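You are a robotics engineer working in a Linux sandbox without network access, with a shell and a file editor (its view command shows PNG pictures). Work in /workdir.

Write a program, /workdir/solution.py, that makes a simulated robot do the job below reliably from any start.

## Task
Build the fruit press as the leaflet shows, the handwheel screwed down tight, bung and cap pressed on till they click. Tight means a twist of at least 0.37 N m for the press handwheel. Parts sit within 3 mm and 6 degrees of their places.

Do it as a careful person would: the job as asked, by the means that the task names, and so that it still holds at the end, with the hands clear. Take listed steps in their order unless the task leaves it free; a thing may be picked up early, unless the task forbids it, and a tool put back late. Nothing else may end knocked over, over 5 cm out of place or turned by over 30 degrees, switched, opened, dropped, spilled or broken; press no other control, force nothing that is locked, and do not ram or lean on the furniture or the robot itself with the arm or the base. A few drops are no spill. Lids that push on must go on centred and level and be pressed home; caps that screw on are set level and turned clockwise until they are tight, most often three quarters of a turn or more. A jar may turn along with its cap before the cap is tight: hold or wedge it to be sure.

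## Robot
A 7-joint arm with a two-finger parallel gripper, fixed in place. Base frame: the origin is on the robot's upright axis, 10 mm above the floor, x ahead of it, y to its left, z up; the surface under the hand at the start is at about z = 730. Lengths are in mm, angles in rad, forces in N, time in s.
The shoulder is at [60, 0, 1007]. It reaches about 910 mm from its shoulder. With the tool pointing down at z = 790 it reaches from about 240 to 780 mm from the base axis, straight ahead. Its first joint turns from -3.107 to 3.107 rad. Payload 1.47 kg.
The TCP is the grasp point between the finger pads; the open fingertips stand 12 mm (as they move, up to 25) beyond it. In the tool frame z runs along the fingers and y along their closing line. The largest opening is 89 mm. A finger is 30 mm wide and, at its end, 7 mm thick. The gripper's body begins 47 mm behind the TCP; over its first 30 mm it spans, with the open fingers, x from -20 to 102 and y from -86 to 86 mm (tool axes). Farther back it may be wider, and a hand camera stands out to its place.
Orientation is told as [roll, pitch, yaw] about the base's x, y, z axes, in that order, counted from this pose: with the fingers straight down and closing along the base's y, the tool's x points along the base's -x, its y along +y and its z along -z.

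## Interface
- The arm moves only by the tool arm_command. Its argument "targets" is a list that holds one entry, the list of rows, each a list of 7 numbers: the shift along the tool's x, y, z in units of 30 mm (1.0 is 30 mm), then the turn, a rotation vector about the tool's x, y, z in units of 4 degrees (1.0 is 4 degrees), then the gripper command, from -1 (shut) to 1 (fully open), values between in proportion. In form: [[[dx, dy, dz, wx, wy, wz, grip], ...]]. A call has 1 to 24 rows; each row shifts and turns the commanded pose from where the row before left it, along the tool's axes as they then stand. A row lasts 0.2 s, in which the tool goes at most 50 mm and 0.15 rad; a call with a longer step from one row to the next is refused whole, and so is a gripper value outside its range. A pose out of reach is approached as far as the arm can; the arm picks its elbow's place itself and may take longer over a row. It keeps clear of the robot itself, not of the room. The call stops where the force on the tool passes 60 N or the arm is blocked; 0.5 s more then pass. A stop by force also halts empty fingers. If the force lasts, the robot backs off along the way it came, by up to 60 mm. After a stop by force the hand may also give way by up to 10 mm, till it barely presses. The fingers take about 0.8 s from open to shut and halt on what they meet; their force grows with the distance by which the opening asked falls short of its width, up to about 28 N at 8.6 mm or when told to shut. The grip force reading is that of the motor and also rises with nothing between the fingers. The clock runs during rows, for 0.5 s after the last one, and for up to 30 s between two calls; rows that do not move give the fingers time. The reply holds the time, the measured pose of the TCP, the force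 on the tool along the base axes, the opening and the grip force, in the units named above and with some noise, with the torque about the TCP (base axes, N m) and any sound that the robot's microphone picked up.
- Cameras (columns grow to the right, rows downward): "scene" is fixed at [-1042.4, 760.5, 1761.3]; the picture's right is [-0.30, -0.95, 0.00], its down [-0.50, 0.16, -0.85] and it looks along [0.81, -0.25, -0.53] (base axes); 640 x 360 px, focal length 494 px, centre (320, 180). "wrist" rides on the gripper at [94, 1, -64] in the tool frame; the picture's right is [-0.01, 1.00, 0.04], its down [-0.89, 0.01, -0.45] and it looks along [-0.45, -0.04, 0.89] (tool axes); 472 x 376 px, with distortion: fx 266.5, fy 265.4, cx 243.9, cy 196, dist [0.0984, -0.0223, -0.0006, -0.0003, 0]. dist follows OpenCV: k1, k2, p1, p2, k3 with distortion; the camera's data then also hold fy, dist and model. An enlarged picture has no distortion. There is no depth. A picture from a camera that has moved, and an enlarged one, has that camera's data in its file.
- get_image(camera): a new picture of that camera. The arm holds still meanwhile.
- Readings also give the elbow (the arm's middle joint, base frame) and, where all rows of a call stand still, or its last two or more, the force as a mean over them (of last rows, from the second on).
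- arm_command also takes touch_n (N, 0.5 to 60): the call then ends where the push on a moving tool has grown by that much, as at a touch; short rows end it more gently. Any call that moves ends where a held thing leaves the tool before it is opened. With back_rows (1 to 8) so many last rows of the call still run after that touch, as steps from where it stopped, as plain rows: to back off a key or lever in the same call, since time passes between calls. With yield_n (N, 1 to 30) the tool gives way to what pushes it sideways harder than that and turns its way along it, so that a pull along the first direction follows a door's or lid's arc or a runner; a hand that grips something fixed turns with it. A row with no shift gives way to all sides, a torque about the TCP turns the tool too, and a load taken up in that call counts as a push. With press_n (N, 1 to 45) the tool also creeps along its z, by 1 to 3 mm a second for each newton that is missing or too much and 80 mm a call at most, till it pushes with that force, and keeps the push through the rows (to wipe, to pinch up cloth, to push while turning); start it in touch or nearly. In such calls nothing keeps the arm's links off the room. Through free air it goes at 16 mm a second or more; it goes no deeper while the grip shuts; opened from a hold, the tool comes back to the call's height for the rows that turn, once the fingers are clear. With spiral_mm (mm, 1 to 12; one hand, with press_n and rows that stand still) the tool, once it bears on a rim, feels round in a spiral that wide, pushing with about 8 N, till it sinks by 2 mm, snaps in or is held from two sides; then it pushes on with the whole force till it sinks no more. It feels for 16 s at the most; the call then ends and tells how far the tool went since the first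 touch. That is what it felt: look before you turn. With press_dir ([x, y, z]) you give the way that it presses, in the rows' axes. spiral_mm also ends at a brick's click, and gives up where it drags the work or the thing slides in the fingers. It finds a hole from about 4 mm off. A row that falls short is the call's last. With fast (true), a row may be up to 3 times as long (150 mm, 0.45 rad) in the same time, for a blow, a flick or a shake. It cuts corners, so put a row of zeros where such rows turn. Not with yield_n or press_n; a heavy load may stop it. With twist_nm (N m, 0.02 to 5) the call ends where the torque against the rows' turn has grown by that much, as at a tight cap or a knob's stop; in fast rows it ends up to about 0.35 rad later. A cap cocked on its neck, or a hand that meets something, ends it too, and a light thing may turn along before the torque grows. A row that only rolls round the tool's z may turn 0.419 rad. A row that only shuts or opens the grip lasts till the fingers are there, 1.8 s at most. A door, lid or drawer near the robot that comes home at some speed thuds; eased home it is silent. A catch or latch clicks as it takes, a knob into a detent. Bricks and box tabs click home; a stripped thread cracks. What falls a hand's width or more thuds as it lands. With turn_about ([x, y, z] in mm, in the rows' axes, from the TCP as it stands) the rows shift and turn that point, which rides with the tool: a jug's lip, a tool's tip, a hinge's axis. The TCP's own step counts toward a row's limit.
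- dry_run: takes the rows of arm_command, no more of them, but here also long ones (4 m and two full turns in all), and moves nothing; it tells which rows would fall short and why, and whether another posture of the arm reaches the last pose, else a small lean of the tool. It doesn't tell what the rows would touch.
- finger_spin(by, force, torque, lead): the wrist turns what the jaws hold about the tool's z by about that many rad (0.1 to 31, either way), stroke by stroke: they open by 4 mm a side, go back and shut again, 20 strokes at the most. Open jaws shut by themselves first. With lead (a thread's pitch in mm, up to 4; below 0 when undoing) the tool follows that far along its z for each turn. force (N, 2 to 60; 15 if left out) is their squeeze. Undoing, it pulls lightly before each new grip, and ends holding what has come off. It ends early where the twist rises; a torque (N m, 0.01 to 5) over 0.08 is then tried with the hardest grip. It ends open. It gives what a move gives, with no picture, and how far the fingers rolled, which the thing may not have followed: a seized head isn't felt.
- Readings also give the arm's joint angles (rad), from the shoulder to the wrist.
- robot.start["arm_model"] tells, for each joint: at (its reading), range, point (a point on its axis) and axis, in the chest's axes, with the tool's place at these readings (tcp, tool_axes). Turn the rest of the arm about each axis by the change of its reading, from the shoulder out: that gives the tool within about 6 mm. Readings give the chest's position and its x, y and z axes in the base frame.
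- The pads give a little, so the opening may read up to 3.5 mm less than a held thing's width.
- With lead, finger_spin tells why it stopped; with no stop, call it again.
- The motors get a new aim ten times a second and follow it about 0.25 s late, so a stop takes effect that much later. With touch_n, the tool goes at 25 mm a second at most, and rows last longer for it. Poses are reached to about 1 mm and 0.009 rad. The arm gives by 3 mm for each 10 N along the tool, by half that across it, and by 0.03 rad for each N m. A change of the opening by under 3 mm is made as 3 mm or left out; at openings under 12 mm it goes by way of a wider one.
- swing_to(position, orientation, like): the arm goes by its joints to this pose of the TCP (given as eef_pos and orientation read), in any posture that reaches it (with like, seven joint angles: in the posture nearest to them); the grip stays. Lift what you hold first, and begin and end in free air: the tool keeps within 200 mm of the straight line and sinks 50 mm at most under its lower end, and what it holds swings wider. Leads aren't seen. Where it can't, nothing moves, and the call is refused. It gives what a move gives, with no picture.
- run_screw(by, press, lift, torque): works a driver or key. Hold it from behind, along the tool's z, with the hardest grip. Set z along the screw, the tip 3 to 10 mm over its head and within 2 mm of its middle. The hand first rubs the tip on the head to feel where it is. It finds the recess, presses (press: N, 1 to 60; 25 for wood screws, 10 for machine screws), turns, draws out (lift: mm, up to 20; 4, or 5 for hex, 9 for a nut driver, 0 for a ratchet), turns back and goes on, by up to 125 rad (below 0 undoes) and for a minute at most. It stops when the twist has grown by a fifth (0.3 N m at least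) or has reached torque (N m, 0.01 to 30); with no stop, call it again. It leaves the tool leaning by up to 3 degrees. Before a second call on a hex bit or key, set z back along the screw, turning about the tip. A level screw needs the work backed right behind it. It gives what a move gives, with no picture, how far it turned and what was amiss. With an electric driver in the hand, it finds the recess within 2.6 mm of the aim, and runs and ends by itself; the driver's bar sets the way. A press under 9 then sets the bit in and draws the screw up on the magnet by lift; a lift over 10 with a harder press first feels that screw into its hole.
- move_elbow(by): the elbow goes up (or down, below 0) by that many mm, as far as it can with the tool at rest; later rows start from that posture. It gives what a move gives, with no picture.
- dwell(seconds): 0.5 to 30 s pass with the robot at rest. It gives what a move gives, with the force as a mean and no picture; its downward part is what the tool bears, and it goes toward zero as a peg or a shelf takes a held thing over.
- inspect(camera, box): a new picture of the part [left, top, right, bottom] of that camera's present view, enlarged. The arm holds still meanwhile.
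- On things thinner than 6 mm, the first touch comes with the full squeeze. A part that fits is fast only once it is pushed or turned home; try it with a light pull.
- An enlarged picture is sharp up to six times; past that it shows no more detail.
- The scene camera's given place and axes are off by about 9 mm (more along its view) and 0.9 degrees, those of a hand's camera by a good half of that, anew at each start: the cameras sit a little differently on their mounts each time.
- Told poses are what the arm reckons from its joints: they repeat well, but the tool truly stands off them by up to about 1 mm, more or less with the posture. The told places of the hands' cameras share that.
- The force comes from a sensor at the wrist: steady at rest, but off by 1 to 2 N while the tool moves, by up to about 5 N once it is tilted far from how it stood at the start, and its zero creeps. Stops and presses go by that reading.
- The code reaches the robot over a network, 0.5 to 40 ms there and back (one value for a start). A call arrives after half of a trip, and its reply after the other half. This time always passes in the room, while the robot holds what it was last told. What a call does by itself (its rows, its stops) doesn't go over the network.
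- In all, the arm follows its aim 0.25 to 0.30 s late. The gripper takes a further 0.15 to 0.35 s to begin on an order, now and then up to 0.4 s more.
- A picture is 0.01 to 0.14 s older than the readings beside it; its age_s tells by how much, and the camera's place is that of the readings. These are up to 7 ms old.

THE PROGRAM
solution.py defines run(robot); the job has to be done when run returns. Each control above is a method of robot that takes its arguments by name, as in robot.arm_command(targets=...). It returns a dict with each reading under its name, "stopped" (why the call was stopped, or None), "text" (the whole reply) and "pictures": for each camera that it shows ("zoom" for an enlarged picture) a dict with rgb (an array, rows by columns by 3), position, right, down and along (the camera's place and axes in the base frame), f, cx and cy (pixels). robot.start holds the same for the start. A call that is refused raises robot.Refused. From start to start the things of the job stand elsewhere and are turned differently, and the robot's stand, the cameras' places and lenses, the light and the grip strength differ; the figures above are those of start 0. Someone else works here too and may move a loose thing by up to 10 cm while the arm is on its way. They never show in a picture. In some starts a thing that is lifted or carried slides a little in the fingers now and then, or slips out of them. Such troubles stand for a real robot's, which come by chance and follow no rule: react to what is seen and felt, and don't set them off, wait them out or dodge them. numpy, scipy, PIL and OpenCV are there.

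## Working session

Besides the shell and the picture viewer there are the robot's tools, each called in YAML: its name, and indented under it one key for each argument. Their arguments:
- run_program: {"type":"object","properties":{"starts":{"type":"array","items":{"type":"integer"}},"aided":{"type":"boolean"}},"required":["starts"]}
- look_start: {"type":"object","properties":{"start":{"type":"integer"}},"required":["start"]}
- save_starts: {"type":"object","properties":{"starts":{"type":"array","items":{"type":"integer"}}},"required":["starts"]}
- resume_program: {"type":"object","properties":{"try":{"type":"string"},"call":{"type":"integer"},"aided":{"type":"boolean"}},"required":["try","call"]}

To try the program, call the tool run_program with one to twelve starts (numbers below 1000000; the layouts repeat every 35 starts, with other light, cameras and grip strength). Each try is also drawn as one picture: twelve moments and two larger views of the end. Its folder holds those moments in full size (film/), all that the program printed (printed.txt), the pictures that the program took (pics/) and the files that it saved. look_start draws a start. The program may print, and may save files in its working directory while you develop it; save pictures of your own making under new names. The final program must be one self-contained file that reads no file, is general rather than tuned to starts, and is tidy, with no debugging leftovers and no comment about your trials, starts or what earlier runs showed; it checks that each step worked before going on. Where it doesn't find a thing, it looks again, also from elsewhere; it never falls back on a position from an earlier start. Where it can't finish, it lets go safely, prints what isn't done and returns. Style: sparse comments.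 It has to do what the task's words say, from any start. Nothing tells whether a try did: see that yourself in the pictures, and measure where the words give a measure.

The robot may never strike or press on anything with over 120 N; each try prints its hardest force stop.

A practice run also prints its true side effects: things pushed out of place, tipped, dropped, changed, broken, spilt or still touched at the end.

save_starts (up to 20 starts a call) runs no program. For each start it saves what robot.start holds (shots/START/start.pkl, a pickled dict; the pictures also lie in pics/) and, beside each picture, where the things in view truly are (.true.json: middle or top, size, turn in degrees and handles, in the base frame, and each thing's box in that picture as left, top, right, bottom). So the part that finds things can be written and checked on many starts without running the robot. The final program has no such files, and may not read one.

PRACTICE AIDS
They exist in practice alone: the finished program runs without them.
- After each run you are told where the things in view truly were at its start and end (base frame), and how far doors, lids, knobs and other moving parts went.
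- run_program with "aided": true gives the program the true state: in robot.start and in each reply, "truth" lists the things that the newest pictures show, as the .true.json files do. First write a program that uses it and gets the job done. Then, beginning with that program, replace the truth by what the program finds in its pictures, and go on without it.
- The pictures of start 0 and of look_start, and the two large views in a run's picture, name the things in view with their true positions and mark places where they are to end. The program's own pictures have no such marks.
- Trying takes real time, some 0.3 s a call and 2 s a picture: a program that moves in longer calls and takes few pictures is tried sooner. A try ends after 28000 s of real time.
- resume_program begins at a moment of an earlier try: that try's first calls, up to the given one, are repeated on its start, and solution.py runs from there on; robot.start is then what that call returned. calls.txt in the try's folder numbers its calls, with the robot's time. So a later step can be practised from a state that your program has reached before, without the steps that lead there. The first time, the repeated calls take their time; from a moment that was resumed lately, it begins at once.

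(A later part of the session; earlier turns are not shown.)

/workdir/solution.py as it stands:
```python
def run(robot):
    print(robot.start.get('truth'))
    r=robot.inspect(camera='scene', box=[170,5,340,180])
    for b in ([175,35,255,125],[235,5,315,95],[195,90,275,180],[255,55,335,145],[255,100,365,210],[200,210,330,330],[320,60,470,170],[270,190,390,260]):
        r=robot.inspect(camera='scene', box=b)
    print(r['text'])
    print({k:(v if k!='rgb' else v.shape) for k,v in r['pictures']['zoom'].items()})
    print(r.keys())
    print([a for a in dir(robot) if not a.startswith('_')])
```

View /tmp/z.png

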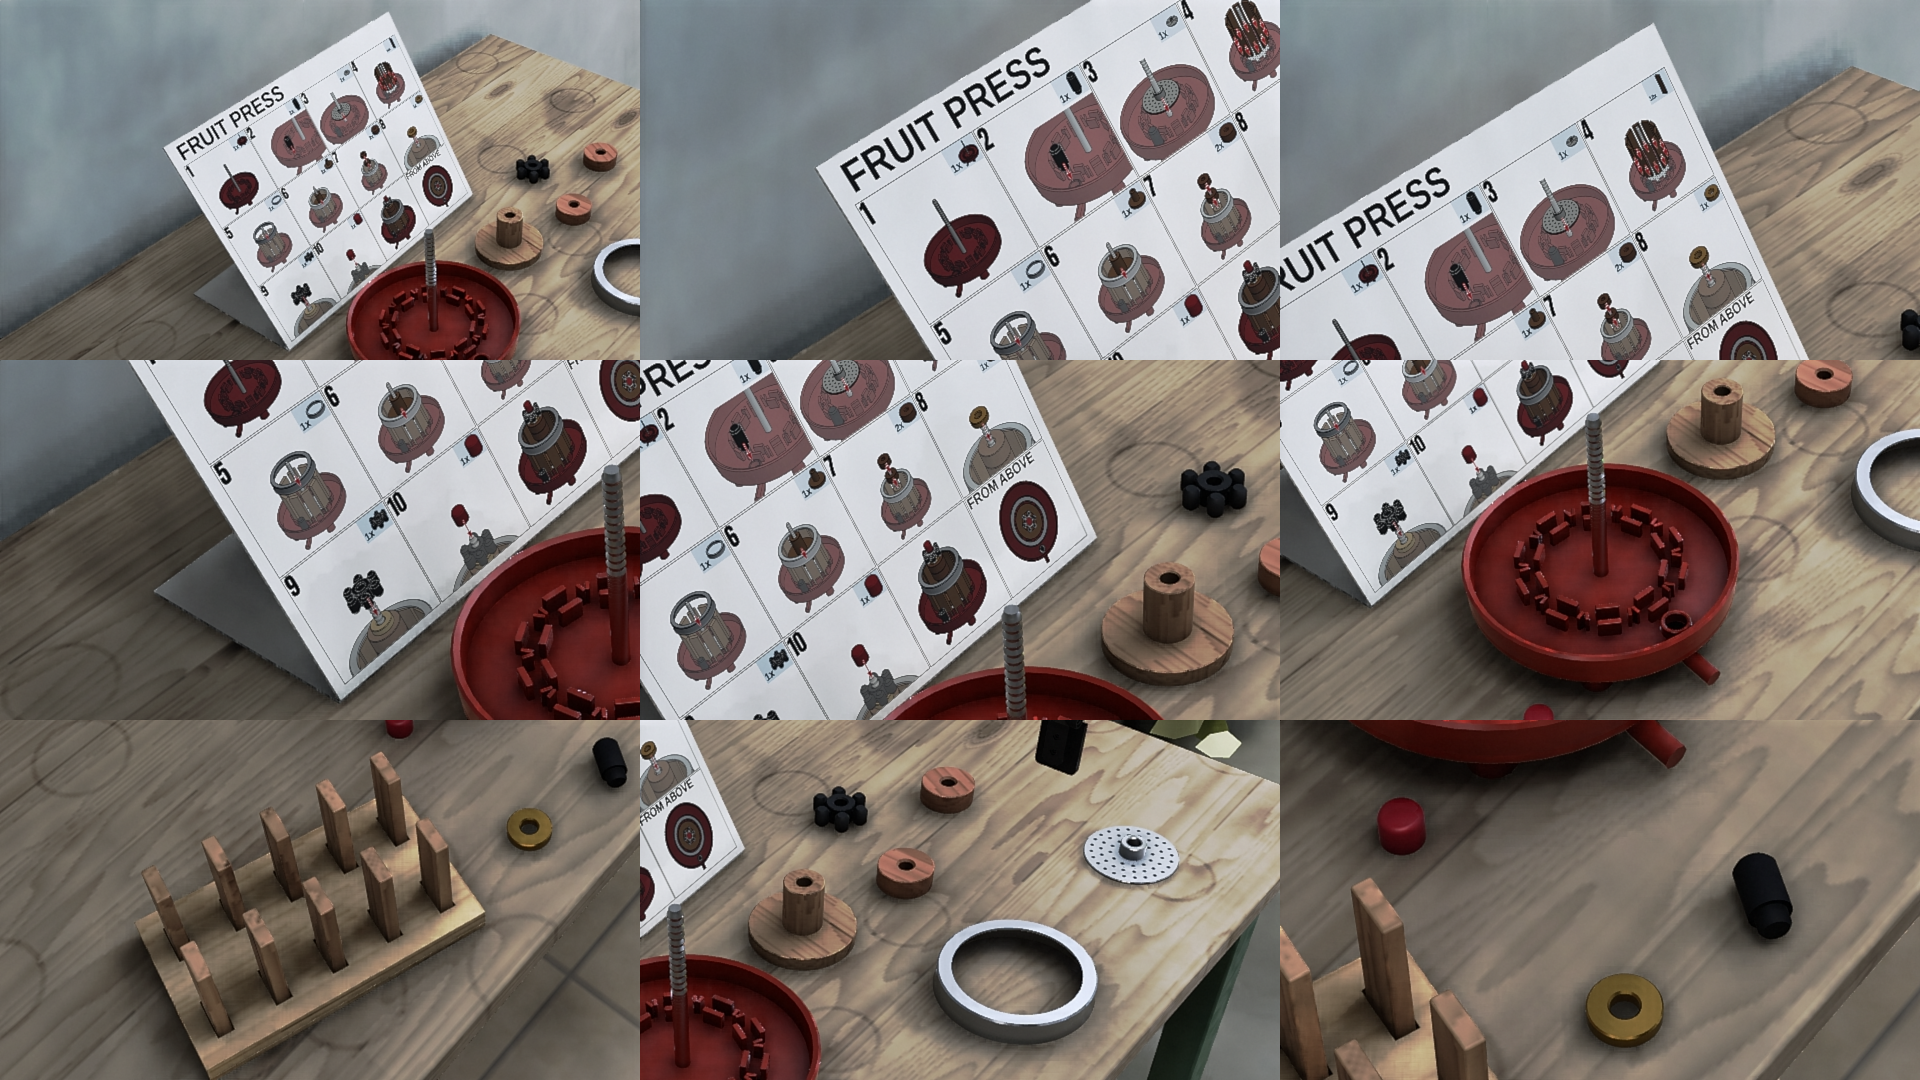

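save_starts:
  starts: [35,36,37,70,71,105,1000,1035]

```text
shots/35: start.pkl, pics/000_scene.true.json, pics/000_wrist.true.json
shots/36: start.pkl, pics/000_scene.true.json, pics/000_wrist.true.json
shots/37: start.pkl, pics/000_scene.true.json, pics/000_wrist.true.json
shots/70: start.pkl, pics/000_scene.true.json, pics/000_wrist.true.json
shots/71: start.pkl, pics/000_scene.true.json, pics/000_wrist.true.json
shots/105: start.pkl, pics/000_scene.true.json, pics/000_wrist.true.json
shots/1000: start.pkl, pics/000_scene.true.json, pics/000_wrist.true.json
shots/1035: start.pkl, pics/000_scene.true.json, pics/000_wrist.true.json
```

look_start:
  start: 1

```text
t: 0.0
eef_pos: [438.4, -305.2, 1018.3]
orientation: [0.0, -0.002, -0.002]
ft_force: [0.0, 0.0, 0.0]
moment: [0.0, 0.0, 0.0]
width: 88.8
grasp_force: 0.0
joint angles: [-0.618, 0.026, -0.063, 1.862, 0.003, 1.25, 2.463]
elbow: [107.0, -36.9, 1299.0]
chest position: [-0.1, 0.0, 1007.0]
chest axes: [[1.0, -0.0003, 0.0], [0.0003, 1.0, 0.0], [0.0, 0.0, 1.0]]
pictures: runs/005_start1/pics/000_scene.png, runs/005_start1/pics/000_wrist.png
```

```bash
cd /workdir; python3 -c "
import pickle,json,numpy as np
for i in list(range(35))+[35,36,37,70,71,105,1000,1035]:
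    T={}
    for c in ('scene','wrist'):
        for t in json.load(open(f'shots/{i}/pics/000_{c}.true.json'))['things']:
            T[(t['name'],tuple(t['centre']))]=t
    st=[t for t in T.values() if t['name']=='oak stave']
    c=np.mean([t['centre'] for t in st],0)
    def pol(c): return '%d@%d'%(np.hypot(c[0]-60,c[1]),np.degrees(np.arctan2(c[1],c[0]-60)))
    print(i,len(st),pol(c),st[0]['size'],st[0]['foot_top_z'][0],' '.join(t['name'].split()[1][:2]+':'+pol(t['centre'])+'/%d,%d'%(t['size'][0],t['size'][2])+('T%d'%t['tilt'] if t['tilt'] else '') for t in T.values() if t['name']!='oak stave'))
"
```

```text
0 10 493@86 [28.0, 10.0, 92.0] 736.0 ho:424@17/140,21 gr:545@-8/90,16 pl:762@14/98,61 bl:654@-9/53,20 bl:584@2/53,20 ri:286@43/35,8
1 10 513@32 [29.0, 10.0, 92.0] 754.0 ho:500@-37/141,21 gr:669@-53/90,16 pl:638@-23/98,61 bl:667@-33/53,20 bl:782@-40/53,20 ri:377@17/35,8
2 10 484@73 [26.0, 9.0, 84.0] 755.0 ho:436@17/129,19 gr:549@-6/82,15 pl:658@15/90,56 bl:673@83/49,19 bl:657@3/49,19 ri:359@28/32,7
3 10 602@85 [28.0, 10.0, 89.0] 737.0 ho:837@20/136,20 gr:578@24/87,16 pl:650@37/94,59 bl:700@13/51,20 bl:457@40/51,20 ri:462@61/33,8
4 10 612@60 [26.0, 9.0, 84.0] 742.0 ho:317@3/129,19 gr:480@-26/82,15 pl:481@6/90,56 bl:466@52/49,19 bl:610@-11/49,19 ri:340@42/32,7
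5 10 548@61 [28.0, 10.0, 89.0] 749.0 ho:292@-13/137,20 gr:417@-37/87,16 pl:450@0/95,59 bl:599@-1/52,20 bl:529@40/52,20 ri:260@23/34,8
6 10 515@6 [27.0, 10.0, 87.0] 747.0 ho:414@-65/134,20 gr:587@-85/85,15 pl:569@-52/93,58 bl:688@-59/50,19 bl:648@-7/50,19 ri:332@-21/33,8
7 10 656@71 [27.0, 10.0, 86.0] 749.0 ho:466@15/132,20 gr:519@-4/84,15 pl:595@18/92,57 bl:612@-5/50,19 bl:544@59/50,19 ri:578@53/33,8
8 10 604@79 [27.0, 9.0, 85.0] 749.0 ho:440@28/131,19 gr:449@10/83,15 pl:687@21/91,57 bl:688@68/49,19 bl:592@10/49,19 ri:344@40/32,8
9 10 539@38 [28.0, 10.0, 89.0] 751.0 ho:503@-32/136,20 gr:591@-52/87,16 pl:654@-14/95,59 bl:775@-25/51,20 bl:766@-41/51,20 ri:358@12/34,8
10 10 608@37 [27.0, 10.0, 86.0] 753.0 ho:495@-4/131,20 gr:541@-23/84,15 pl:708@-6/91,57 bl:703@-21/50,19 bl:762@-26/50,19 ri:395@14/32,8
11 10 438@-14 [26.0, 9.0, 84.0] 754.0 ho:414@-94/129,19 gr:541@-97/82,15 pl:631@-74/90,56 bl:579@-64/49,19 bl:582@-87/49,19 ri:276@-63/32,7
12 10 640@84 [27.0, 10.0, 86.0] 738.0 ho:552@37/132,20 gr:705@22/84,15 pl:718@37/92,57 bl:709@69/50,19 bl:663@9/50,19 ri:460@34/33,8
13 10 582@52 [26.0, 9.0, 85.0] 745.0 ho:368@-16/130,19 gr:457@-31/83,15 pl:564@1/90,56 bl:599@-35/49,19 bl:623@66/49,19 ri:323@30/32,8
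14 10 514@83 [27.0, 10.0, 87.0] 741.0 ho:422@10/133,20 gr:720@4/85,15 pl:567@20/93,58 bl:636@10/50,19 bl:509@0/50,19 ri:338@24/33,8
15 10 622@8 [27.0, 10.0, 86.0] 750.0 ho:469@-46/132,20 gr:550@-69/84,15 pl:619@-39/92,57 bl:728@-42/50,19 bl:724@-49/50,19 ri:447@-8/33,8
16 10 533@27 [28.0, 10.0, 90.0] 741.0 ho:488@-42/138,20 gr:732@-41/88,16 pl:650@-25/96,60 bl:755@-31/52,20 bl:864@-23/52,20 ri:361@-22/34,8
17 10 580@70 [28.0, 10.0, 90.0] 743.0 ho:503@4/139,21 gr:591@-7/88,16 pl:677@22/97,60 bl:843@8/52,20 bl:579@88/52,20 ri:387@20/34,8
18 10 512@57 [27.0, 10.0, 86.0] 743.0 ho:429@-19/132,20 gr:566@-33/84,15 pl:579@-10/92,57 bl:522@-49/50,19 bl:432@-46/50,19 ri:468@40/32,8
19 10 508@68 [28.0, 10.0, 92.0] 743.0 ho:441@2/140,21 gr:803@12/90,16 pl:647@12/98,61 bl:602@-6/53,20 bl:564@-13/53,20 ri:502@22/35,8
20 10 688@77 [27.0, 9.0, 85.0] 754.0 ho:403@22/131,19 gr:475@1/83,15 pl:611@28/91,57 bl:542@-8/49,19 bl:796@27/49,19 ri:500@35/32,8
21 10 523@48 [26.0, 9.0, 85.0] 744.0 ho:450@-15/130,19 gr:680@-20/83,15 pl:573@-4/90,57 bl:662@61/49,19 bl:759@5/49,19 ri:360@11/32,8
22 10 638@46 [28.0, 10.0, 89.0] 749.0 ho:484@-16/137,20 gr:693@-17/87,16 pl:595@-6/95,59 bl:577@-39/52,20 bl:708@36/52,20 ri:530@36/34,8
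23 10 456@76 [26.0, 9.0, 84.0] 738.0 ho:467@17/128,19 gr:515@1/82,15 pl:619@33/89,56 bl:771@23/48,19 bl:643@92/48,19 ri:379@45/32,7
24 10 684@-38 [29.0, 10.0, 92.0] 754.0 ho:449@-86/141,21 gr:519@-112/90,16 pl:641@-79/98,61 bl:723@-105/53,20 bl:441@-106/53,20 ri:424@-61/35,8
25 10 653@84 [27.0, 10.0, 87.0] 754.0 ho:490@25/133,20 gr:498@-6/85,15 pl:683@23/93,58 bl:655@60/50,19 bl:556@65/50,19 ri:581@13/33,8
26 10 653@37 [26.0, 9.0, 85.0] 736.0 ho:336@-18/130,19 gr:400@-44/83,15 pl:634@-34/91,57 bl:471@-35/49,19 bl:518@-23/49,19 ri:628@6/32,8
27 10 679@62 [27.0, 10.0, 86.0] 741.0 ho:397@7/132,20 gr:362@-13/84,15 pl:526@-20/92,58 bl:549@9/50,19 bl:659@-5/50,19 ri:379@38/33,8
28 10 520@26 [27.0, 10.0, 86.0] 736.0 ho:538@-30/132,20 gr:640@-45/84,15 pl:712@-16/92,57 bl:400@-4/50,19 bl:675@15/50,19 ri:407@28/32,8
29 10 426@33 [26.0, 9.0, 84.0] 741.0 ho:457@-36/128,19 gr:642@-46/82,15 pl:816@-33/89,56 bl:644@-27/48,19 bl:298@-14/48,19 ri:543@14/32,7
30 10 580@87 [28.0, 10.0, 91.0] 754.0 ho:389@29/140,21 gr:469@8/89,16 pl:565@27/97,61 bl:733@32/53,20 bl:579@13/53,20 ri:593@36/34,8
31 10 592@75 [26.0, 9.0, 84.0] 748.0 ho:437@23/128,19 gr:468@0/82,15 pl:600@20/89,56 bl:715@64/48,19 bl:702@19/48,19 ri:342@48/32,7
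32 10 654@70 [27.0, 10.0, 87.0] 754.0 ho:452@22/134,20 gr:610@13/86,16 pl:645@27/93,58 bl:728@19/51,19 bl:485@0/51,19 ri:433@40/33,8
33 10 461@-7 [27.0, 10.0, 86.0] 752.0 ho:467@-75/131,19 gr:634@-90/84,15 pl:606@-65/91,57 bl:748@-59/49,19 bl:539@14/49,19 ri:269@-36/32,8
34 10 619@-5 [26.0, 9.0, 84.0] 743.0 ho:453@-70/129,19 gr:595@-83/82,15 pl:682@-59/90,56 bl:514@-20/49,19 bl:561@-63/49,19 ri:598@-22/32,7
35 10 493@86 [28.0, 10.0, 92.0] 736.0 ho:424@17/140,21 gr:545@-8/90,16 pl:762@14/98,61 bl:654@-9/53,20 bl:584@2/53,20 ri:286@43/35,8
36 10 513@32 [29.0, 10.0, 92.0] 754.0 ho:500@-37/141,21 gr:669@-53/90,16 pl:638@-23/98,61 bl:667@-33/53,20 bl:782@-40/53,20 ri:377@17/35,8
37 10 484@73 [26.0, 9.0, 84.0] 755.0 ho:436@17/129,19 gr:549@-6/82,15 pl:658@15/90,56 bl:673@83/49,19 bl:657@3/49,19 ri:359@28/32,7
70 10 493@86 [28.0, 10.0, 92.0] 736.0 ho:424@17/140,21 gr:545@-8/90,16 pl:762@14/98,61 bl:654@-9/53,20 bl:584@2/53,20 ri:286@43/35,8
71 10 513@32 [29.0, 10.0, 92.0] 754.0 ho:500@-37/141,21 gr:669@-53/90,16 pl:638@-23/98,61 bl:667@-33/53,20 bl:782@-40/53,20 ri:377@17/35,8
105 10 493@86 [28.0, 10.0, 92.0] 736.0 ho:424@17/140,21 gr:545@-8/90,16 pl:762@14/98,61 bl:654@-9/53,20 bl:584@2/53,20 ri:286@43/35,8
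1000 10 688@77 [27.0, 9.0, 85.0] 754.0 ho:403@22/131,19 gr:475@1/83,15 pl:611@28/91,57 bl:542@-8/49,19 bl:796@27/49,19 ri:500@35/32,8
1035 10 688@77 [27.0, 9.0, 85.0] 754.0 ho:403@22/131,19 gr:475@1/83,15 pl:611@28/91,57 bl:542@-8/49,19 bl:796@27/49,19 ri:500@35/32,8
```

```bash
mkdir -p /workdir/dev; cd /workdir; cat > dev/lib0.py <<'E'
import numpy as np, cv2, pickle, time, os
from scipy.spatial.transform import Rotation as Rot
R0=np.diag([-1.,1.,-1.])
def rz(a): return Rot.from_euler('z',a).as_matrix()
def ry(a): return Rot.from_euler('y',a).as_matrix()
def rx(a): return Rot.from_euler('x',a).as_matrix()
class Arm:
    def __init__(s,robot):
        s.r=robot; s.grip=1.0; s.take(robot.start); s.log=[]
    def take(s,r):
        s.last=r
        if 'eef_pos' in r:
            s.p=np.array(r['eef_pos']); s.R=Rot.from_euler('xyz',r['orientation']).as_matrix()@R0
        return r
    def rows(s,p,R,step=45,turn=0.14):
        d=np.asarray(p,float)-s.p; w=Rot.from_matrix(s.R.T@R).as_rotvec()
        n=int(max(1,np.ceil(np.linalg.norm(d)/step),np.ceil(np.linalg.norm(w)/turn)))
        out=[];Rc=s.R
        for i in range(n):
            out.append([*(Rc.T@d/n/30),*(np.degrees(w)/n/4),s.grip]); Rc=Rc@Rot.from_rotvec(w/n).as_matrix()
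        return [[float(x) for x in r] for r in out]
    def go(s,p,R=None,step=45,**k):
        rows=s.rows(p,s.R if R is None else R,step)
        for i in range(0,len(rows),24):
            r=s.take(s.r.arm_command(targets=[rows[i:i+24]],**k))
            if r['stopped']: print('STOP',r['stopped']);break
        return r
E
cat > dev/e1.py <<'E'
def run(robot):
    a=Arm(robot)
    print(os.getcwd(), os.path.exists('/workdir/dev'))
    t=time.time()
    r=a.go([450,-200,1050],rz(1.3)@R0); print(r['text'],r.keys(),time.time()-t)
    r=a.go([500,-100,1050],rz(2.9)@R0); print(r['text'],time.time()-t)
    for i in range(4):
        r=robot.arm_command(targets=[[[0,0,0,0,0,0,1]]]); print(r['eef_pos'],r['orientation'],r['t'],time.time()-t)
    for i in range(6):
        r=robot.arm_command(targets=[[[0.01,0,0,0,0,0,1]]]); print(r['eef_pos'],r['orientation'],r['t'],time.time()-t)
    a.take(r)
    r=robot.get_image(camera='wrist'); print(r['text'],r.keys(),time.time()-t)
    print({k:(v if k!='rgb' else v.shape) for k,v in r['pictures']['wrist'].items()})
    r=robot.inspect(camera='wrist',box=[0,0,472,376]); print(r['text'],time.time()-t)
    print({k:(v if k!='rgb' else v.shape) for k,v in r['pictures']['zoom'].items()})
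    r=robot.inspect(camera='wrist',box=[118,94,354,282]); print(r['text'],time.time()-t)
    print({k:(v if k!='rgb' else v.shape) for k,v in r['pictures']['zoom'].items()})
    r=robot.get_image(camera='scene')
    r=robot.dry_run(targets=[[[15,0,0,0,0,0,1]]]); print(r)
    r=robot.dry_run(targets=[[[1,0,0,0,0,0,1]]]); print(r)
    r=robot.dry_run(targets=[[[0,0,0,0,0,20,1]]*4]); print(r)
    r=robot.inspect(camera='scene',box=[260,0,440,120])
    a.grip=-1
    r=a.go([500,-100,1000],rz(2.2)@R0); print(r['text'],time.time()-t)
    r=robot.inspect(camera='scene',box=[260,0,440,140])
    r=robot.get_image(camera='wrist')
    r=a.go([500,-100,1000],rz(3.8)@R0); print(r['text'],time.time()-t)
    r=robot.inspect(camera='scene',box=[260,0,440,140])
E
cat dev/lib0.py dev/e1.py > solution.py
```

```text
(no output)
```

run_program:
  starts: [1]

```text
start 1: the program ran to its end; ended at 18 s after 25 calls; force stops 0; side effects: none; picture: runs/006_start1/film.png
truly, at the start (base frame, mm): oak stave middle [492.0, 366.0, 800.0], turned 160.0 degrees; oak stave middle [478.0, 326.0, 800.0], turned 160.0 degrees; oak stave middle [463.0, 285.0, 800.0], turned 160.0 degrees; oak stave middle [449.0, 245.0, 800.0], turned 160.0 degrees; oak stave middle [434.0, 205.0, 800.0], turned 160.0 degrees; oak stave middle [554.0, 344.0, 800.0], turned 160.0 degrees; oak stave middle [539.0, 304.0, 800.0], turned 160.0 degrees; oak stave middle [525.0, 263.0, 800.0], turned 160.0 degrees; oak stave middle [510.0, 223.0, 800.0], turned 160.0 degrees; oak stave middle [495.0, 182.0, 800.0], turned 160.0 degrees; basket hoop middle [458.0, -304.0, 758.0], turned 29.0 degrees; drain grid middle [462.0, -535.0, 756.0], turned -179.0 degrees; pressing plate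 middle [647.0, -251.0, 779.0], turned -10.0 degrees; pressing block middle [614.0, -372.0, 758.0], turned 0.0 degrees; pressing block middle [653.0, -510.0, 758.0], turned -29.0 degrees; thrust ring middle [420.0, 112.0, 752.0], turned -149.0 degrees
truly, at the end (base frame, mm): oak stave middle [492.0, 366.0, 800.0], turned 160.0 degrees; oak stave middle [478.0, 326.0, 800.0], turned 160.0 degrees; oak stave middle [463.0, 285.0, 800.0], turned 160.0 degrees; oak stave middle [449.0, 245.0, 800.0], turned 160.0 degrees; oak stave middle [434.0, 205.0, 800.0], turned 160.0 degrees; oak stave middle [554.0, 344.0, 800.0], turned 160.0 degrees; oak stave middle [539.0, 304.0, 800.0], turned 160.0 degrees; oak stave middle [525.0, 263.0, 800.0], turned 160.0 degrees; oak stave middle [510.0, 223.0, 800.0], turned 160.0 degrees; oak stave middle [495.0, 182.0, 800.0], turned 160.0 degrees; basket hoop middle [458.0, -304.0, 758.0], turned 29.0 degrees; drain grid middle [462.0, -535.0, 756.0], turned -179.0 degrees; pressing plate middle [647.0, -251.0, 779.0], turned -10.0 degrees; pressing block middle [614.0, -372.0, 758.0], turned 0.0 degrees; pressing block middle [653.0, -510.0, 758.0], turned -29.0 degrees; thrust ring middle [420.0, 112.0, 752.0], turned -149.0 degrees
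5653]), 'along': array([-0.545 ,  0.1505, -0.8249]), 'f': 230.3, 'cx': 237.3, 'cy': 177.8, 'fy': 230.2, 'dist': array([ 0.0539, -0.0159, -0.001 , -0.0001,  0.    ]), 'model': 'radial', 'age_s': 0.129, 'rgb': (376, 472, 3)}
1.03 times; it has an f, cx and cy of its own 8.618019819259644
{'position': array([ 588.2, -116.7, 1110. ]), 'right': array([-0.2544, -0.9671, -0.0084]), 'down': array([-0.799 ,  0.2052,  0.5653]), 'along': array([-0.545 ,  0.1505, -0.8249]), 'f': 236.7, 'cx': 237.1, 'cy': 177.9, 'age_s': 0.126, 'rgb': (376, 472, 3)}
2.02 times; it has an f, cx and cy of its own 8.926988124847412
{'position': array([ 588.2, -116.7, 1110. ]), 'right': array([-0.2544, -0.9671, -0.0084]), 'down': array([-0.799 ,  0.2052,  0.5653]), 'along': array([-0.545 ,  0.1505, -0.8249]), 'f': 464.6, 'cx': 238.4, 'cy': 167.7, 'age_s': 0.113, 'rgb': (376, 472, 3)}
{'stopped': None, 'text': 'would fall short: row 1 (row 1: the arm is stretched; short by 247.0 mm and 0.0 rad; no clear posture reaches the last pose from here)', 'would fall short': 'row 1 (row 1: the arm is stretched; short by 247.0 mm and 0.0 rad; no clear posture reaches the last pose from here)', 'pictures': {}}
{'stopped': None, 'text': 'every row is in reach', 'every row is in reach': '', 'pictures': {}}
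{'stopped': None, 'text': 'would fall short: row 3, 4 (row 3: joint 7 at its end (1 is at the shoulder); short by 1.0 mm and 0.175 rad; another posture of the arm reaches the last pose)', 'would fall short': 'row 3, 4 (row 3: joint 7 at its end (1 is at the shoulder); short by 1.0 mm and 0.175 rad; another posture of the arm reaches the last pose)', 'pictures': {}}
t: 14.8
eef_pos: [500.3, -100.2, 999.7]
orientation: [0.0, 0.0, 2.201]
ft_force: [0.1, -0.1, 0.3]
moment: [0.01, 0.02, 0.01]
width: 0.0
grasp_force: 21.3
joint angles: [-0.293, -0.079, 0.066, 2.035, 0.005, 1.187, 0.712]
elbow: [89.1, -5.0, 1303.0]
joints allow a turn about the tool's z of: [2.269, -3.665]
chest position: [-0.1, 0.0, 1007.0]
chest axes: [[1.0, 0.0, 0.0], [0.0, 1.0, 0.0], [0.0, 0.0, 1.0]] 11.150174140930176
t: 17.8
eef_pos: [500.4, -99.6, 1000.2]
orientation: [0.002, 0.002, -2.487]
ft_force: [0.0, -0.3, 0.2]
moment: [0.04, 0.0, 0.0]
width: 0.0
grasp_force: 20.8
joint angles: [-0.225, -0.082, 0.003, 2.037, 0.0, 1.183, -0.876]
elbow: [87.9, -6.2, 1302.9]
joints allow a turn about the tool's z of: [3.84, -2.094]
chest position: [-0.1, 0.0, 1007.0]
chest axes: [[1.0, 0.0, 0.0], [0.0, 1.0, 0.0], [0.0, 0.0, 1.0]] 13.843345165252686
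```

View /workdir/runs/005_start1/pics/000_scene.png

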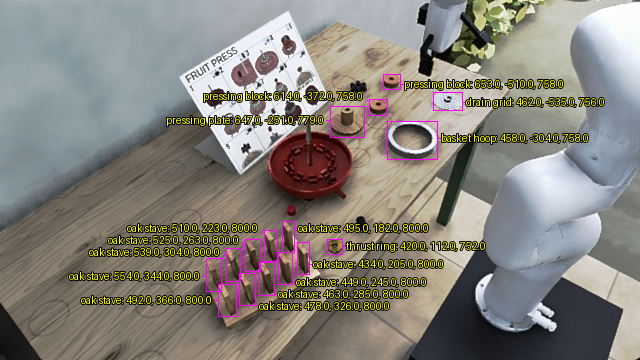

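```bash
cd /workdir; head -42 runs/006_start1/printed.txt | cut -c1-400; cat > dev/mont.py <<'E'
import sys,glob
from PIL import Image, ImageDraw
def mont(fs,cols,out,w=None):
    ims=[Image.open(f).convert('RGB') for f in fs]
    W=w or max(i.width for i in ims)
    if w: ims=[i.resize((w,int(i.height*w/i.width)),Image.LANCZOS) for i in ims]
    H=max(i.height for i in ims)
    im=Image.new('RGB',(W*cols,H*((len(ims)+cols-1)//cols)))
    for i,x in enumerate(ims):
        ImageDraw.Draw(x).text((2,2),fs[i].split('/')[-1][:-4],fill=(0,255,0))
        im.paste(x,(W*(i%cols),H*(i//cols)))
    im.save(out)
if __name__=='__main__':
    mont(sys.argv[3:],int(sys.argv[1]),'/tmp/z.png',int(sys.argv[2]) or None)
E
python3 dev/mont.py 3 0 runs/006_start1/pics/00[1-9]*.png
```

```text
/workdir/runs/006_start1 True
t: 2.6
eef_pos: [450.3, -199.5, 1050.6]
orientation: [-0.004, 0.0, 1.302]
ft_force: [0.0, -0.2, 0.0]
moment: [0.02, 0.01, 0.0]
width: 88.8
grasp_force: 0.0
joint angles: [-0.475, -0.143, 0.002, 1.957, 0.002, 1.325, 1.367]
elbow: [69.1, -5.2, 1304.2]
joints allow a turn about the tool's z of: [1.745, -4.363]
chest position: [-0.1, 0.0, 1007.0]
chest axes: [[1.0, 0.0, 0.0], [0.0, 1.0, 0.0], [0.0, 0.0, 1.0]] dict_keys(['stopped', 'text', 't', 'eef_pos', 'orientation', 'ft_force', 'moment', 'width', 'grasp_force', 'joint angles', 'elbow', "joints allow a turn about the tool's z of", 'chest position', 'chest axes', 'pictures']) 1.3272087574005127
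t: 5.5
eef_pos: [500.1, -100.3, 1049.1]
orientation: [0.002, -0.007, 2.902]
ft_force: [-0.1, -0.2, 0.0]
moment: [0.04, -0.03, 0.0]
width: 88.8
grasp_force: 0.1
joint angles: [-0.272, -0.089, 0.047, 1.902, 0.003, 1.335, 0.012]
elbow: [86.0, -5.0, 1302.9]
joints allow a turn about the tool's z of: [2.967, -2.967]
chest position: [-0.1, 0.0, 1007.0]
chest axes: [[1.0, 0.0, 0.0], [0.0, 1.0, 0.0], [0.0, 0.0, 1.0]] 2.8939123153686523
[499.9, -100.7, 1049.1] [0.0, -0.007, 2.899] 6.3 3.544562339782715
[499.9, -100.7, 1049.1] [0.0, -0.007, 2.899] 7.0 3.992370843887329
[499.9, -100.7, 1049.1] [0.0, -0.007, 2.899] 7.8 4.447278022766113
[499.9, -100.7, 1049.1] [0.0, -0.007, 2.899] 8.5 4.901115417480469
[499.9, -100.7, 1049.1] [0.0, -0.007, 2.899] 9.3 5.359506845474243
[499.9, -100.7, 1049.1] [0.0, -0.007, 2.899] 10.0 5.790770530700684
[501.0, -100.1, 1049.1] [0.0, -0.007, 2.901] 10.8 6.229650020599365
[500.9, -100.4, 1049.1] [0.0, -0.007, 2.899] 11.5 6.8271050453186035
[501.4, -101.1, 1049.2] [0.0, -0.007, 2.899] 12.3 7.259152889251709
[501.3, -101.0, 1049.1] [0.0, -0.007, 2.899] 13.0 7.70136284828186
taken dict_keys(['stopped', 'text', 'taken', 'pictures']) 8.267317056655884
{'position': array([ 588.2, -116.7, 1110. ]), 'right': array([-0.2544, -0.9671, -0.0084]), 'down': array([-0.799 ,  0.2052,  0.5653]), 'along': array([-0.545 ,  0.1505, -0.8249]), 'f': 230.3, 'cx': 237.3, 'cy': 177.8, 'fy': 230.2, 'dist': array([ 0.0539, -0.0159, -0.001 , -0.0001,  0.    ]), 'model': 'radial', 'age_s': 0.129, 'rgb': (376, 472, 3)}
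1.03 times; it has an f, cx and cy of its own 8.618019819259644
{'position': array([ 588.2, -116.7, 1110. ]), 'right': array([-0.2544, -0.9671, -0.0084]), 'down': array([-0.799 ,  0.2052,  0.5653]), 'along': array([-0.545 ,  0.1505, -0.8249]), 'f': 236.7, 'cx': 237.1, 'cy': 177.9, 'age_s': 0.126, 'rgb': (376, 472, 3)}
2.02 times; it has an f, cx and cy of its own 8.926988124847412
{'position': array([ 588.2, -116.7, 1110. ]), 'right': array([-0.2544, -0.9671, -0.0084]), 'down': array([-0.799 ,  0.2052,  0.5653]), 'along': array([-0.545 ,  0.1505, -0.8249]), 'f': 464.6, 'cx': 238.4, 'cy': 167.7, 'age_s': 0.113, 'rgb': (376, 472, 3)}
{'stopped': None, 'text': 'would fall short: row 1 (row 1: the arm is stretched; short by 247.0 mm and 0.0 rad; no clear posture reaches the last pose from here)', 'would fall short': 'row 1 (row 1: the arm is stretched; short by 247.0 mm and 0.0 rad; no clear posture reaches the last pose from here)', 'pictures': {}}Traceback (most recent call last):
  File "/workdir/dev/mont.py", line 14, in <module>
    mont(sys.argv[3:],int(sys.argv[1]),'/tmp/z.png',int(sys.argv[2]) or None)
    ~~~~^^^^^^^^^^^^^^^^^^^^^^^^^^^^^^^^^^^^^^^^^^^^^^^^^^^^^^^^^^^^^^^^^^^^^
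  File "/workdir/dev/mont.py", line 4, in mont
    ims=[Image.open(f).convert('RGB') for f in fs]
         ~~~~~~~~~~^^^
    fp = builtins.open(filename, "rb")
FileNotFoundError: [Errno 2] No such file or directory: 'runs/006_start1/pics/00[1-9]*.png'
```

View /tmp/z.png

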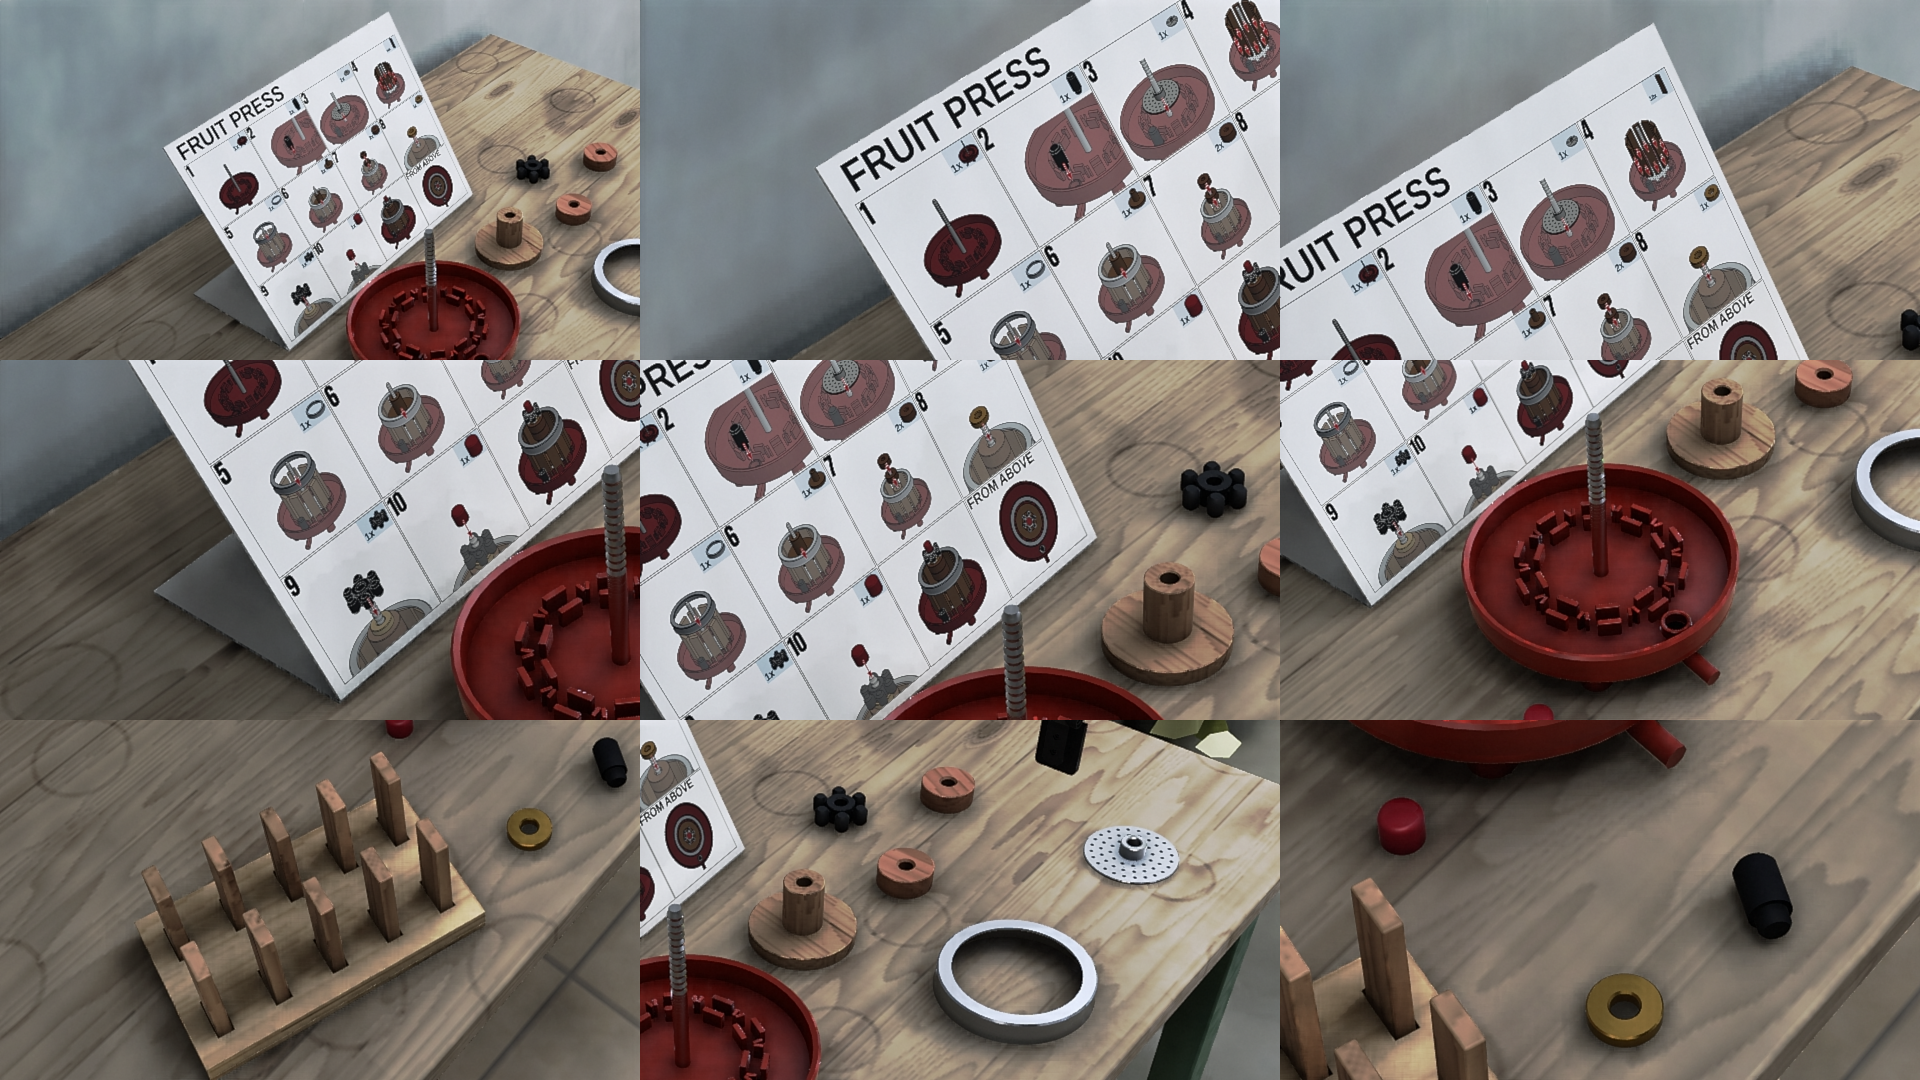

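```bash
cd /workdir; rm /tmp/z.png; ls runs/006_start1/pics/*.png; python3 dev/mont.py 3 0 $(ls runs/006_start1/pics/*.png | tail -n 8 | sed -n '1p;3p;5,8p')
```

```text
runs/006_start1/pics/000_scene.png
runs/006_start1/pics/000_wrist.png
runs/006_start1/pics/015_wrist.png
runs/006_start1/pics/016_zoom.png
runs/006_start1/pics/017_zoom.png
runs/006_start1/pics/018_scene.png
runs/006_start1/pics/022_zoom.png
runs/006_start1/pics/024_zoom.png
runs/006_start1/pics/025_wrist.png
runs/006_start1/pics/027_zoom.png
```

View /tmp/z.png

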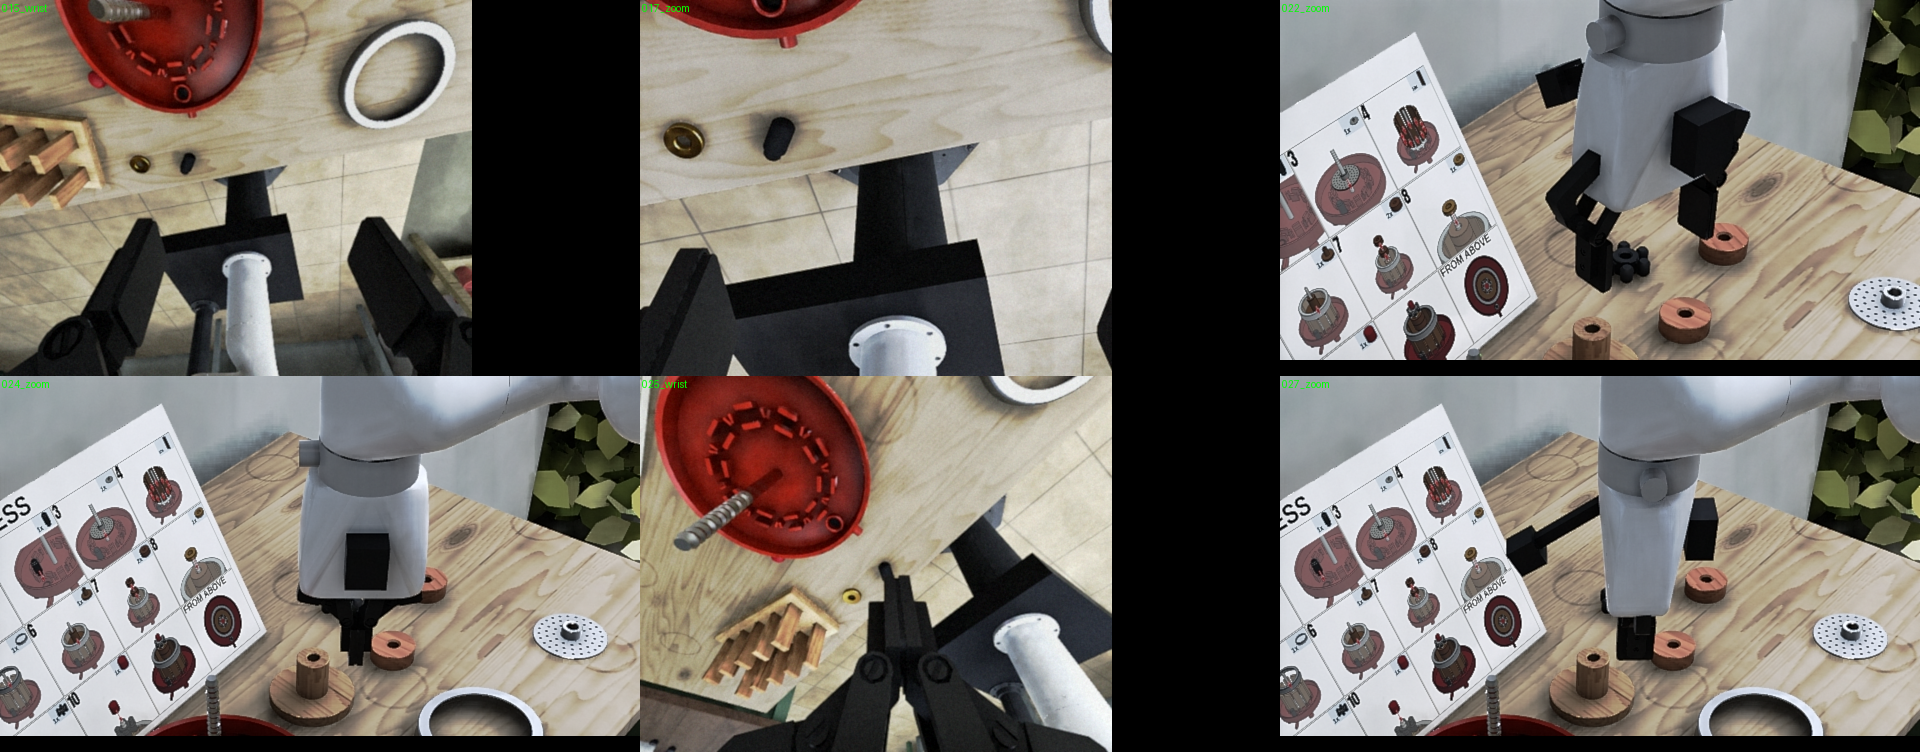

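```bash
cd /workdir; cat >> dev/lib0.py <<'E'
def camR(p): return np.array([p['right'],p['down'],p['along']]).T
class Eye:
    def __init__(s,a):
        s.a=a; w=a.r.start['pictures']['wrist']; s.w=w
        s.t=a.R.T@(w['position']-a.p); s.Rc=a.R.T@camR(w); s.pics=[]
    def pose(s,target,dist,yaw,tilt,al=0.33):
        R=rz(yaw)@ry(tilt)@R0
        d=np.array([-np.sin(al),0,np.cos(al)])
        return np.asarray(target)-R@(d*dist+s.t),R
    def shot(s,target,rad,tag=''):
        a=s.a; c=(a.R@s.Rc).T@(np.asarray(target)-a.p-a.R@s.t)
        u=s.w['f']*c[0]/c[2]+s.w['cx']; v=s.w['f']*c[1]/c[2]+s.w['cy']; h=s.w['f']*rad/c[2]
        box=[max(0,u-h),max(0,v-h),min(472,u+h),min(376,v+h)]
        p=a.r.inspect(camera='wrist',box=[int(round(b)) for b in box])['pictures']['zoom']
        p.update(tag=tag,p=a.p,R=a.R); s.pics.append(p); return p
    def full(s,tag=''):
        p=s.a.r.get_image(camera='wrist')['pictures']['wrist']
        p.update(tag=tag,p=s.a.p,R=s.a.R); s.pics.append(p); return p
    def scene(s,target,rad,tag=''):
        a=s.a; w=a.r.start['pictures']['scene']; c=camR(w).T@(np.asarray(target)-w['position'])
        u=w['f']*c[0]/c[2]+w['cx']; v=w['f']*c[1]/c[2]+w['cy']; h=w['f']*rad/c[2]
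        box=[max(0,u-h),max(0,v-h),min(640,u+h),min(360,v+h)]
        p=a.r.inspect(camera='scene',box=[int(round(b)) for b in box])['pictures']['zoom']
        p.update(tag=tag,p=a.p,R=a.R); s.pics.append(p); return p
    def save(s): pickle.dump(s.pics,open('pics.pkl','wb'))
E
python3 -c "
import json,numpy as np
p=json.load(open('runs/006_start1/pics/025_wrist.json'))
R=np.array([p['right'],p['down'],p['along']]).T
def hit(u,v,z):
    d=R@[(u-p['cx'])/p['f'],(v-p['cy'])/p['f'],1]; return p['position']+d*(z-p['position'][2])/d[2]
print(hit(138,98,785),hit(45,165,950),hit(45,165,960),hit(196,147,795),hit(245,194,758))
p=json.load(open('runs/006_start1/pics/000_wrist.json'))
R=np.array([p['right'],p['down'],p['along']]).T
print(hit(188,239,758))
p=json.load(open('runs/006_start1/pics/015_wrist.json'))
R=np.array([p['right'],p['down'],p['along']]).T
print(hit(98,78,758),hit(188,163,758))
"

```

```text
[611.18609614 -38.45644576 785.        ] [607.61522984 -49.41679005 950.        ] [603.03576576 -60.04364912 960.        ] [524.99112931 -27.59565498 795.        ] [410.86310649  20.2353155  758.        ]
[ 719.00666377 -420.03656474  758.        ]
[573.36420104  97.03418858 758.        ] [408.31770231  24.33209293 758.        ]
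```

```bash
cd /workdir; cat > dev/e2.py <<'E'
def run(robot):
    a=Arm(robot); e=Eye(a)
    def go(p,R):
        r=a.go(p,R); 
        if np.linalg.norm(a.p-p)>3: print('short',p,a.p)
        a.take(robot.dwell(seconds=0.5))
    go([450,-200,1050],rz(0.66)@R0)
    e.scene(a.p+[0,0,60],130,'g')
    go([450,-200,1050],rz(2.23)@R0)
    e.scene(a.p+[0,0,60],130,'g')
    B=np.array([611,-40,795.])
    for yaw,tilt in ((1.0,0.3),(2.0,0.33),(3.1,0.33),(3.1,0.8),(4.2,0.33),(5.2,0.3),(5.2,-0.1),(4.7,0.7)):
        go(*e.pose(B,310,yaw,tilt))
        e.full('cal'); e.shot(B,130,'base'); e.shot(B,75,'sock'); e.shot([525,-28,795],35,'drain')
    for nm,P,rad in (('bung',[409,22,758],30),('ring',[420,112,752],30),('cap',[573,97,758],30),('rack',[494,274,800],120),('hoop',[458,-304,758],80),('grid',[462,-535,756],55),('block',[614,-372,758],40),('plate',[647,-251,779],60),('wheel',[719,-420,758],45)):
        az=np.arctan2(P[1],P[0]-60)
        for yaw,tilt in ((3.14,0.33),(3.14,1.0)):
            go(*e.pose(P,330,yaw+az,tilt)); e.shot(P,rad,nm)
    e.save()
E
cat dev/lib0.py dev/e2.py > solution.py
```

```text
(no output)
```

run_program:
  starts: [1]

```text
start 1: the program ran to its end; ended at 88 s after 108 calls; force stops 0; side effects: none; picture: runs/007_start1/film.png
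truly, at the start (base frame, mm): oak stave middle [492.0, 366.0, 800.0], turned 160.0 degrees; oak stave middle [478.0, 326.0, 800.0], turned 160.0 degrees; oak stave middle [463.0, 285.0, 800.0], turned 160.0 degrees; oak stave middle [449.0, 245.0, 800.0], turned 160.0 degrees; oak stave middle [434.0, 205.0, 800.0], turned 160.0 degrees; oak stave middle [554.0, 344.0, 800.0], turned 160.0 degrees; oak stave middle [539.0, 304.0, 800.0], turned 160.0 degrees; oak stave middle [525.0, 263.0, 800.0], turned 160.0 degrees; oak stave middle [510.0, 223.0, 800.0], turned 160.0 degrees; oak stave middle [495.0, 182.0, 800.0], turned 160.0 degrees; basket hoop middle [458.0, -304.0, 758.0], turned 29.0 degrees; drain grid middle [462.0, -535.0, 756.0], turned -179.0 degrees; pressing plate middle [647.0, -251.0, 779.0], turned -10.0 degrees; pressing block middle [614.0, -372.0, 758.0], turned 0.0 degrees; pressing block middle [653.0, -510.0, 758.0], turned -29.0 degrees; thrust ring middle [420.0, 112.0, 752.0], turned -149.0 degrees
truly, at the end (base frame, mm): oak stave middle [492.0, 366.0, 800.0], turned 160.0 degrees; oak stave middle [478.0, 326.0, 800.0], turned 160.0 degrees; oak stave middle [463.0, 285.0, 800.0], turned 160.0 degrees; oak stave middle [449.0, 245.0, 800.0], turned 160.0 degrees; oak stave middle [434.0, 205.0, 800.0], turned 160.0 degrees; oak stave middle [554.0, 344.0, 800.0], turned 160.0 degrees; oak stave middle [539.0, 304.0, 800.0], turned 160.0 degrees; oak stave middle [525.0, 263.0, 800.0], turned 160.0 degrees; oak stave middle [510.0, 223.0, 800.0], turned 160.0 degrees; oak stave middle [495.0, 182.0, 800.0], turned 160.0 degrees; basket hoop middle [458.0, -304.0, 758.0], turned 29.0 degrees; drain grid middle [462.0, -535.0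, 756.0], turned -179.0 degrees; pressing plate middle [647.0, -251.0, 779.0], turned -10.0 degrees; pressing block middle [614.0, -372.0, 758.0], turned 0.0 degrees; pressing block middle [653.0, -510.0, 758.0], turned -29.0 degrees; thrust ring middle [420.0, 112.0, 752.0], turned -149.0 degrees
short [209.15597125   4.53694937 909.8989121 ] [295.2  10.3 967.5]
short [229.94903219  47.78766788 903.8989121 ] [307.8  71.5 957.7]
short [ 404.95856511 -269.87210269 1001.59344463] [ 398.6 -242.   999.3]
short [ 295.67842101 -186.12591906  909.8989121 ] [ 311.3 -194.6  924.4]
```

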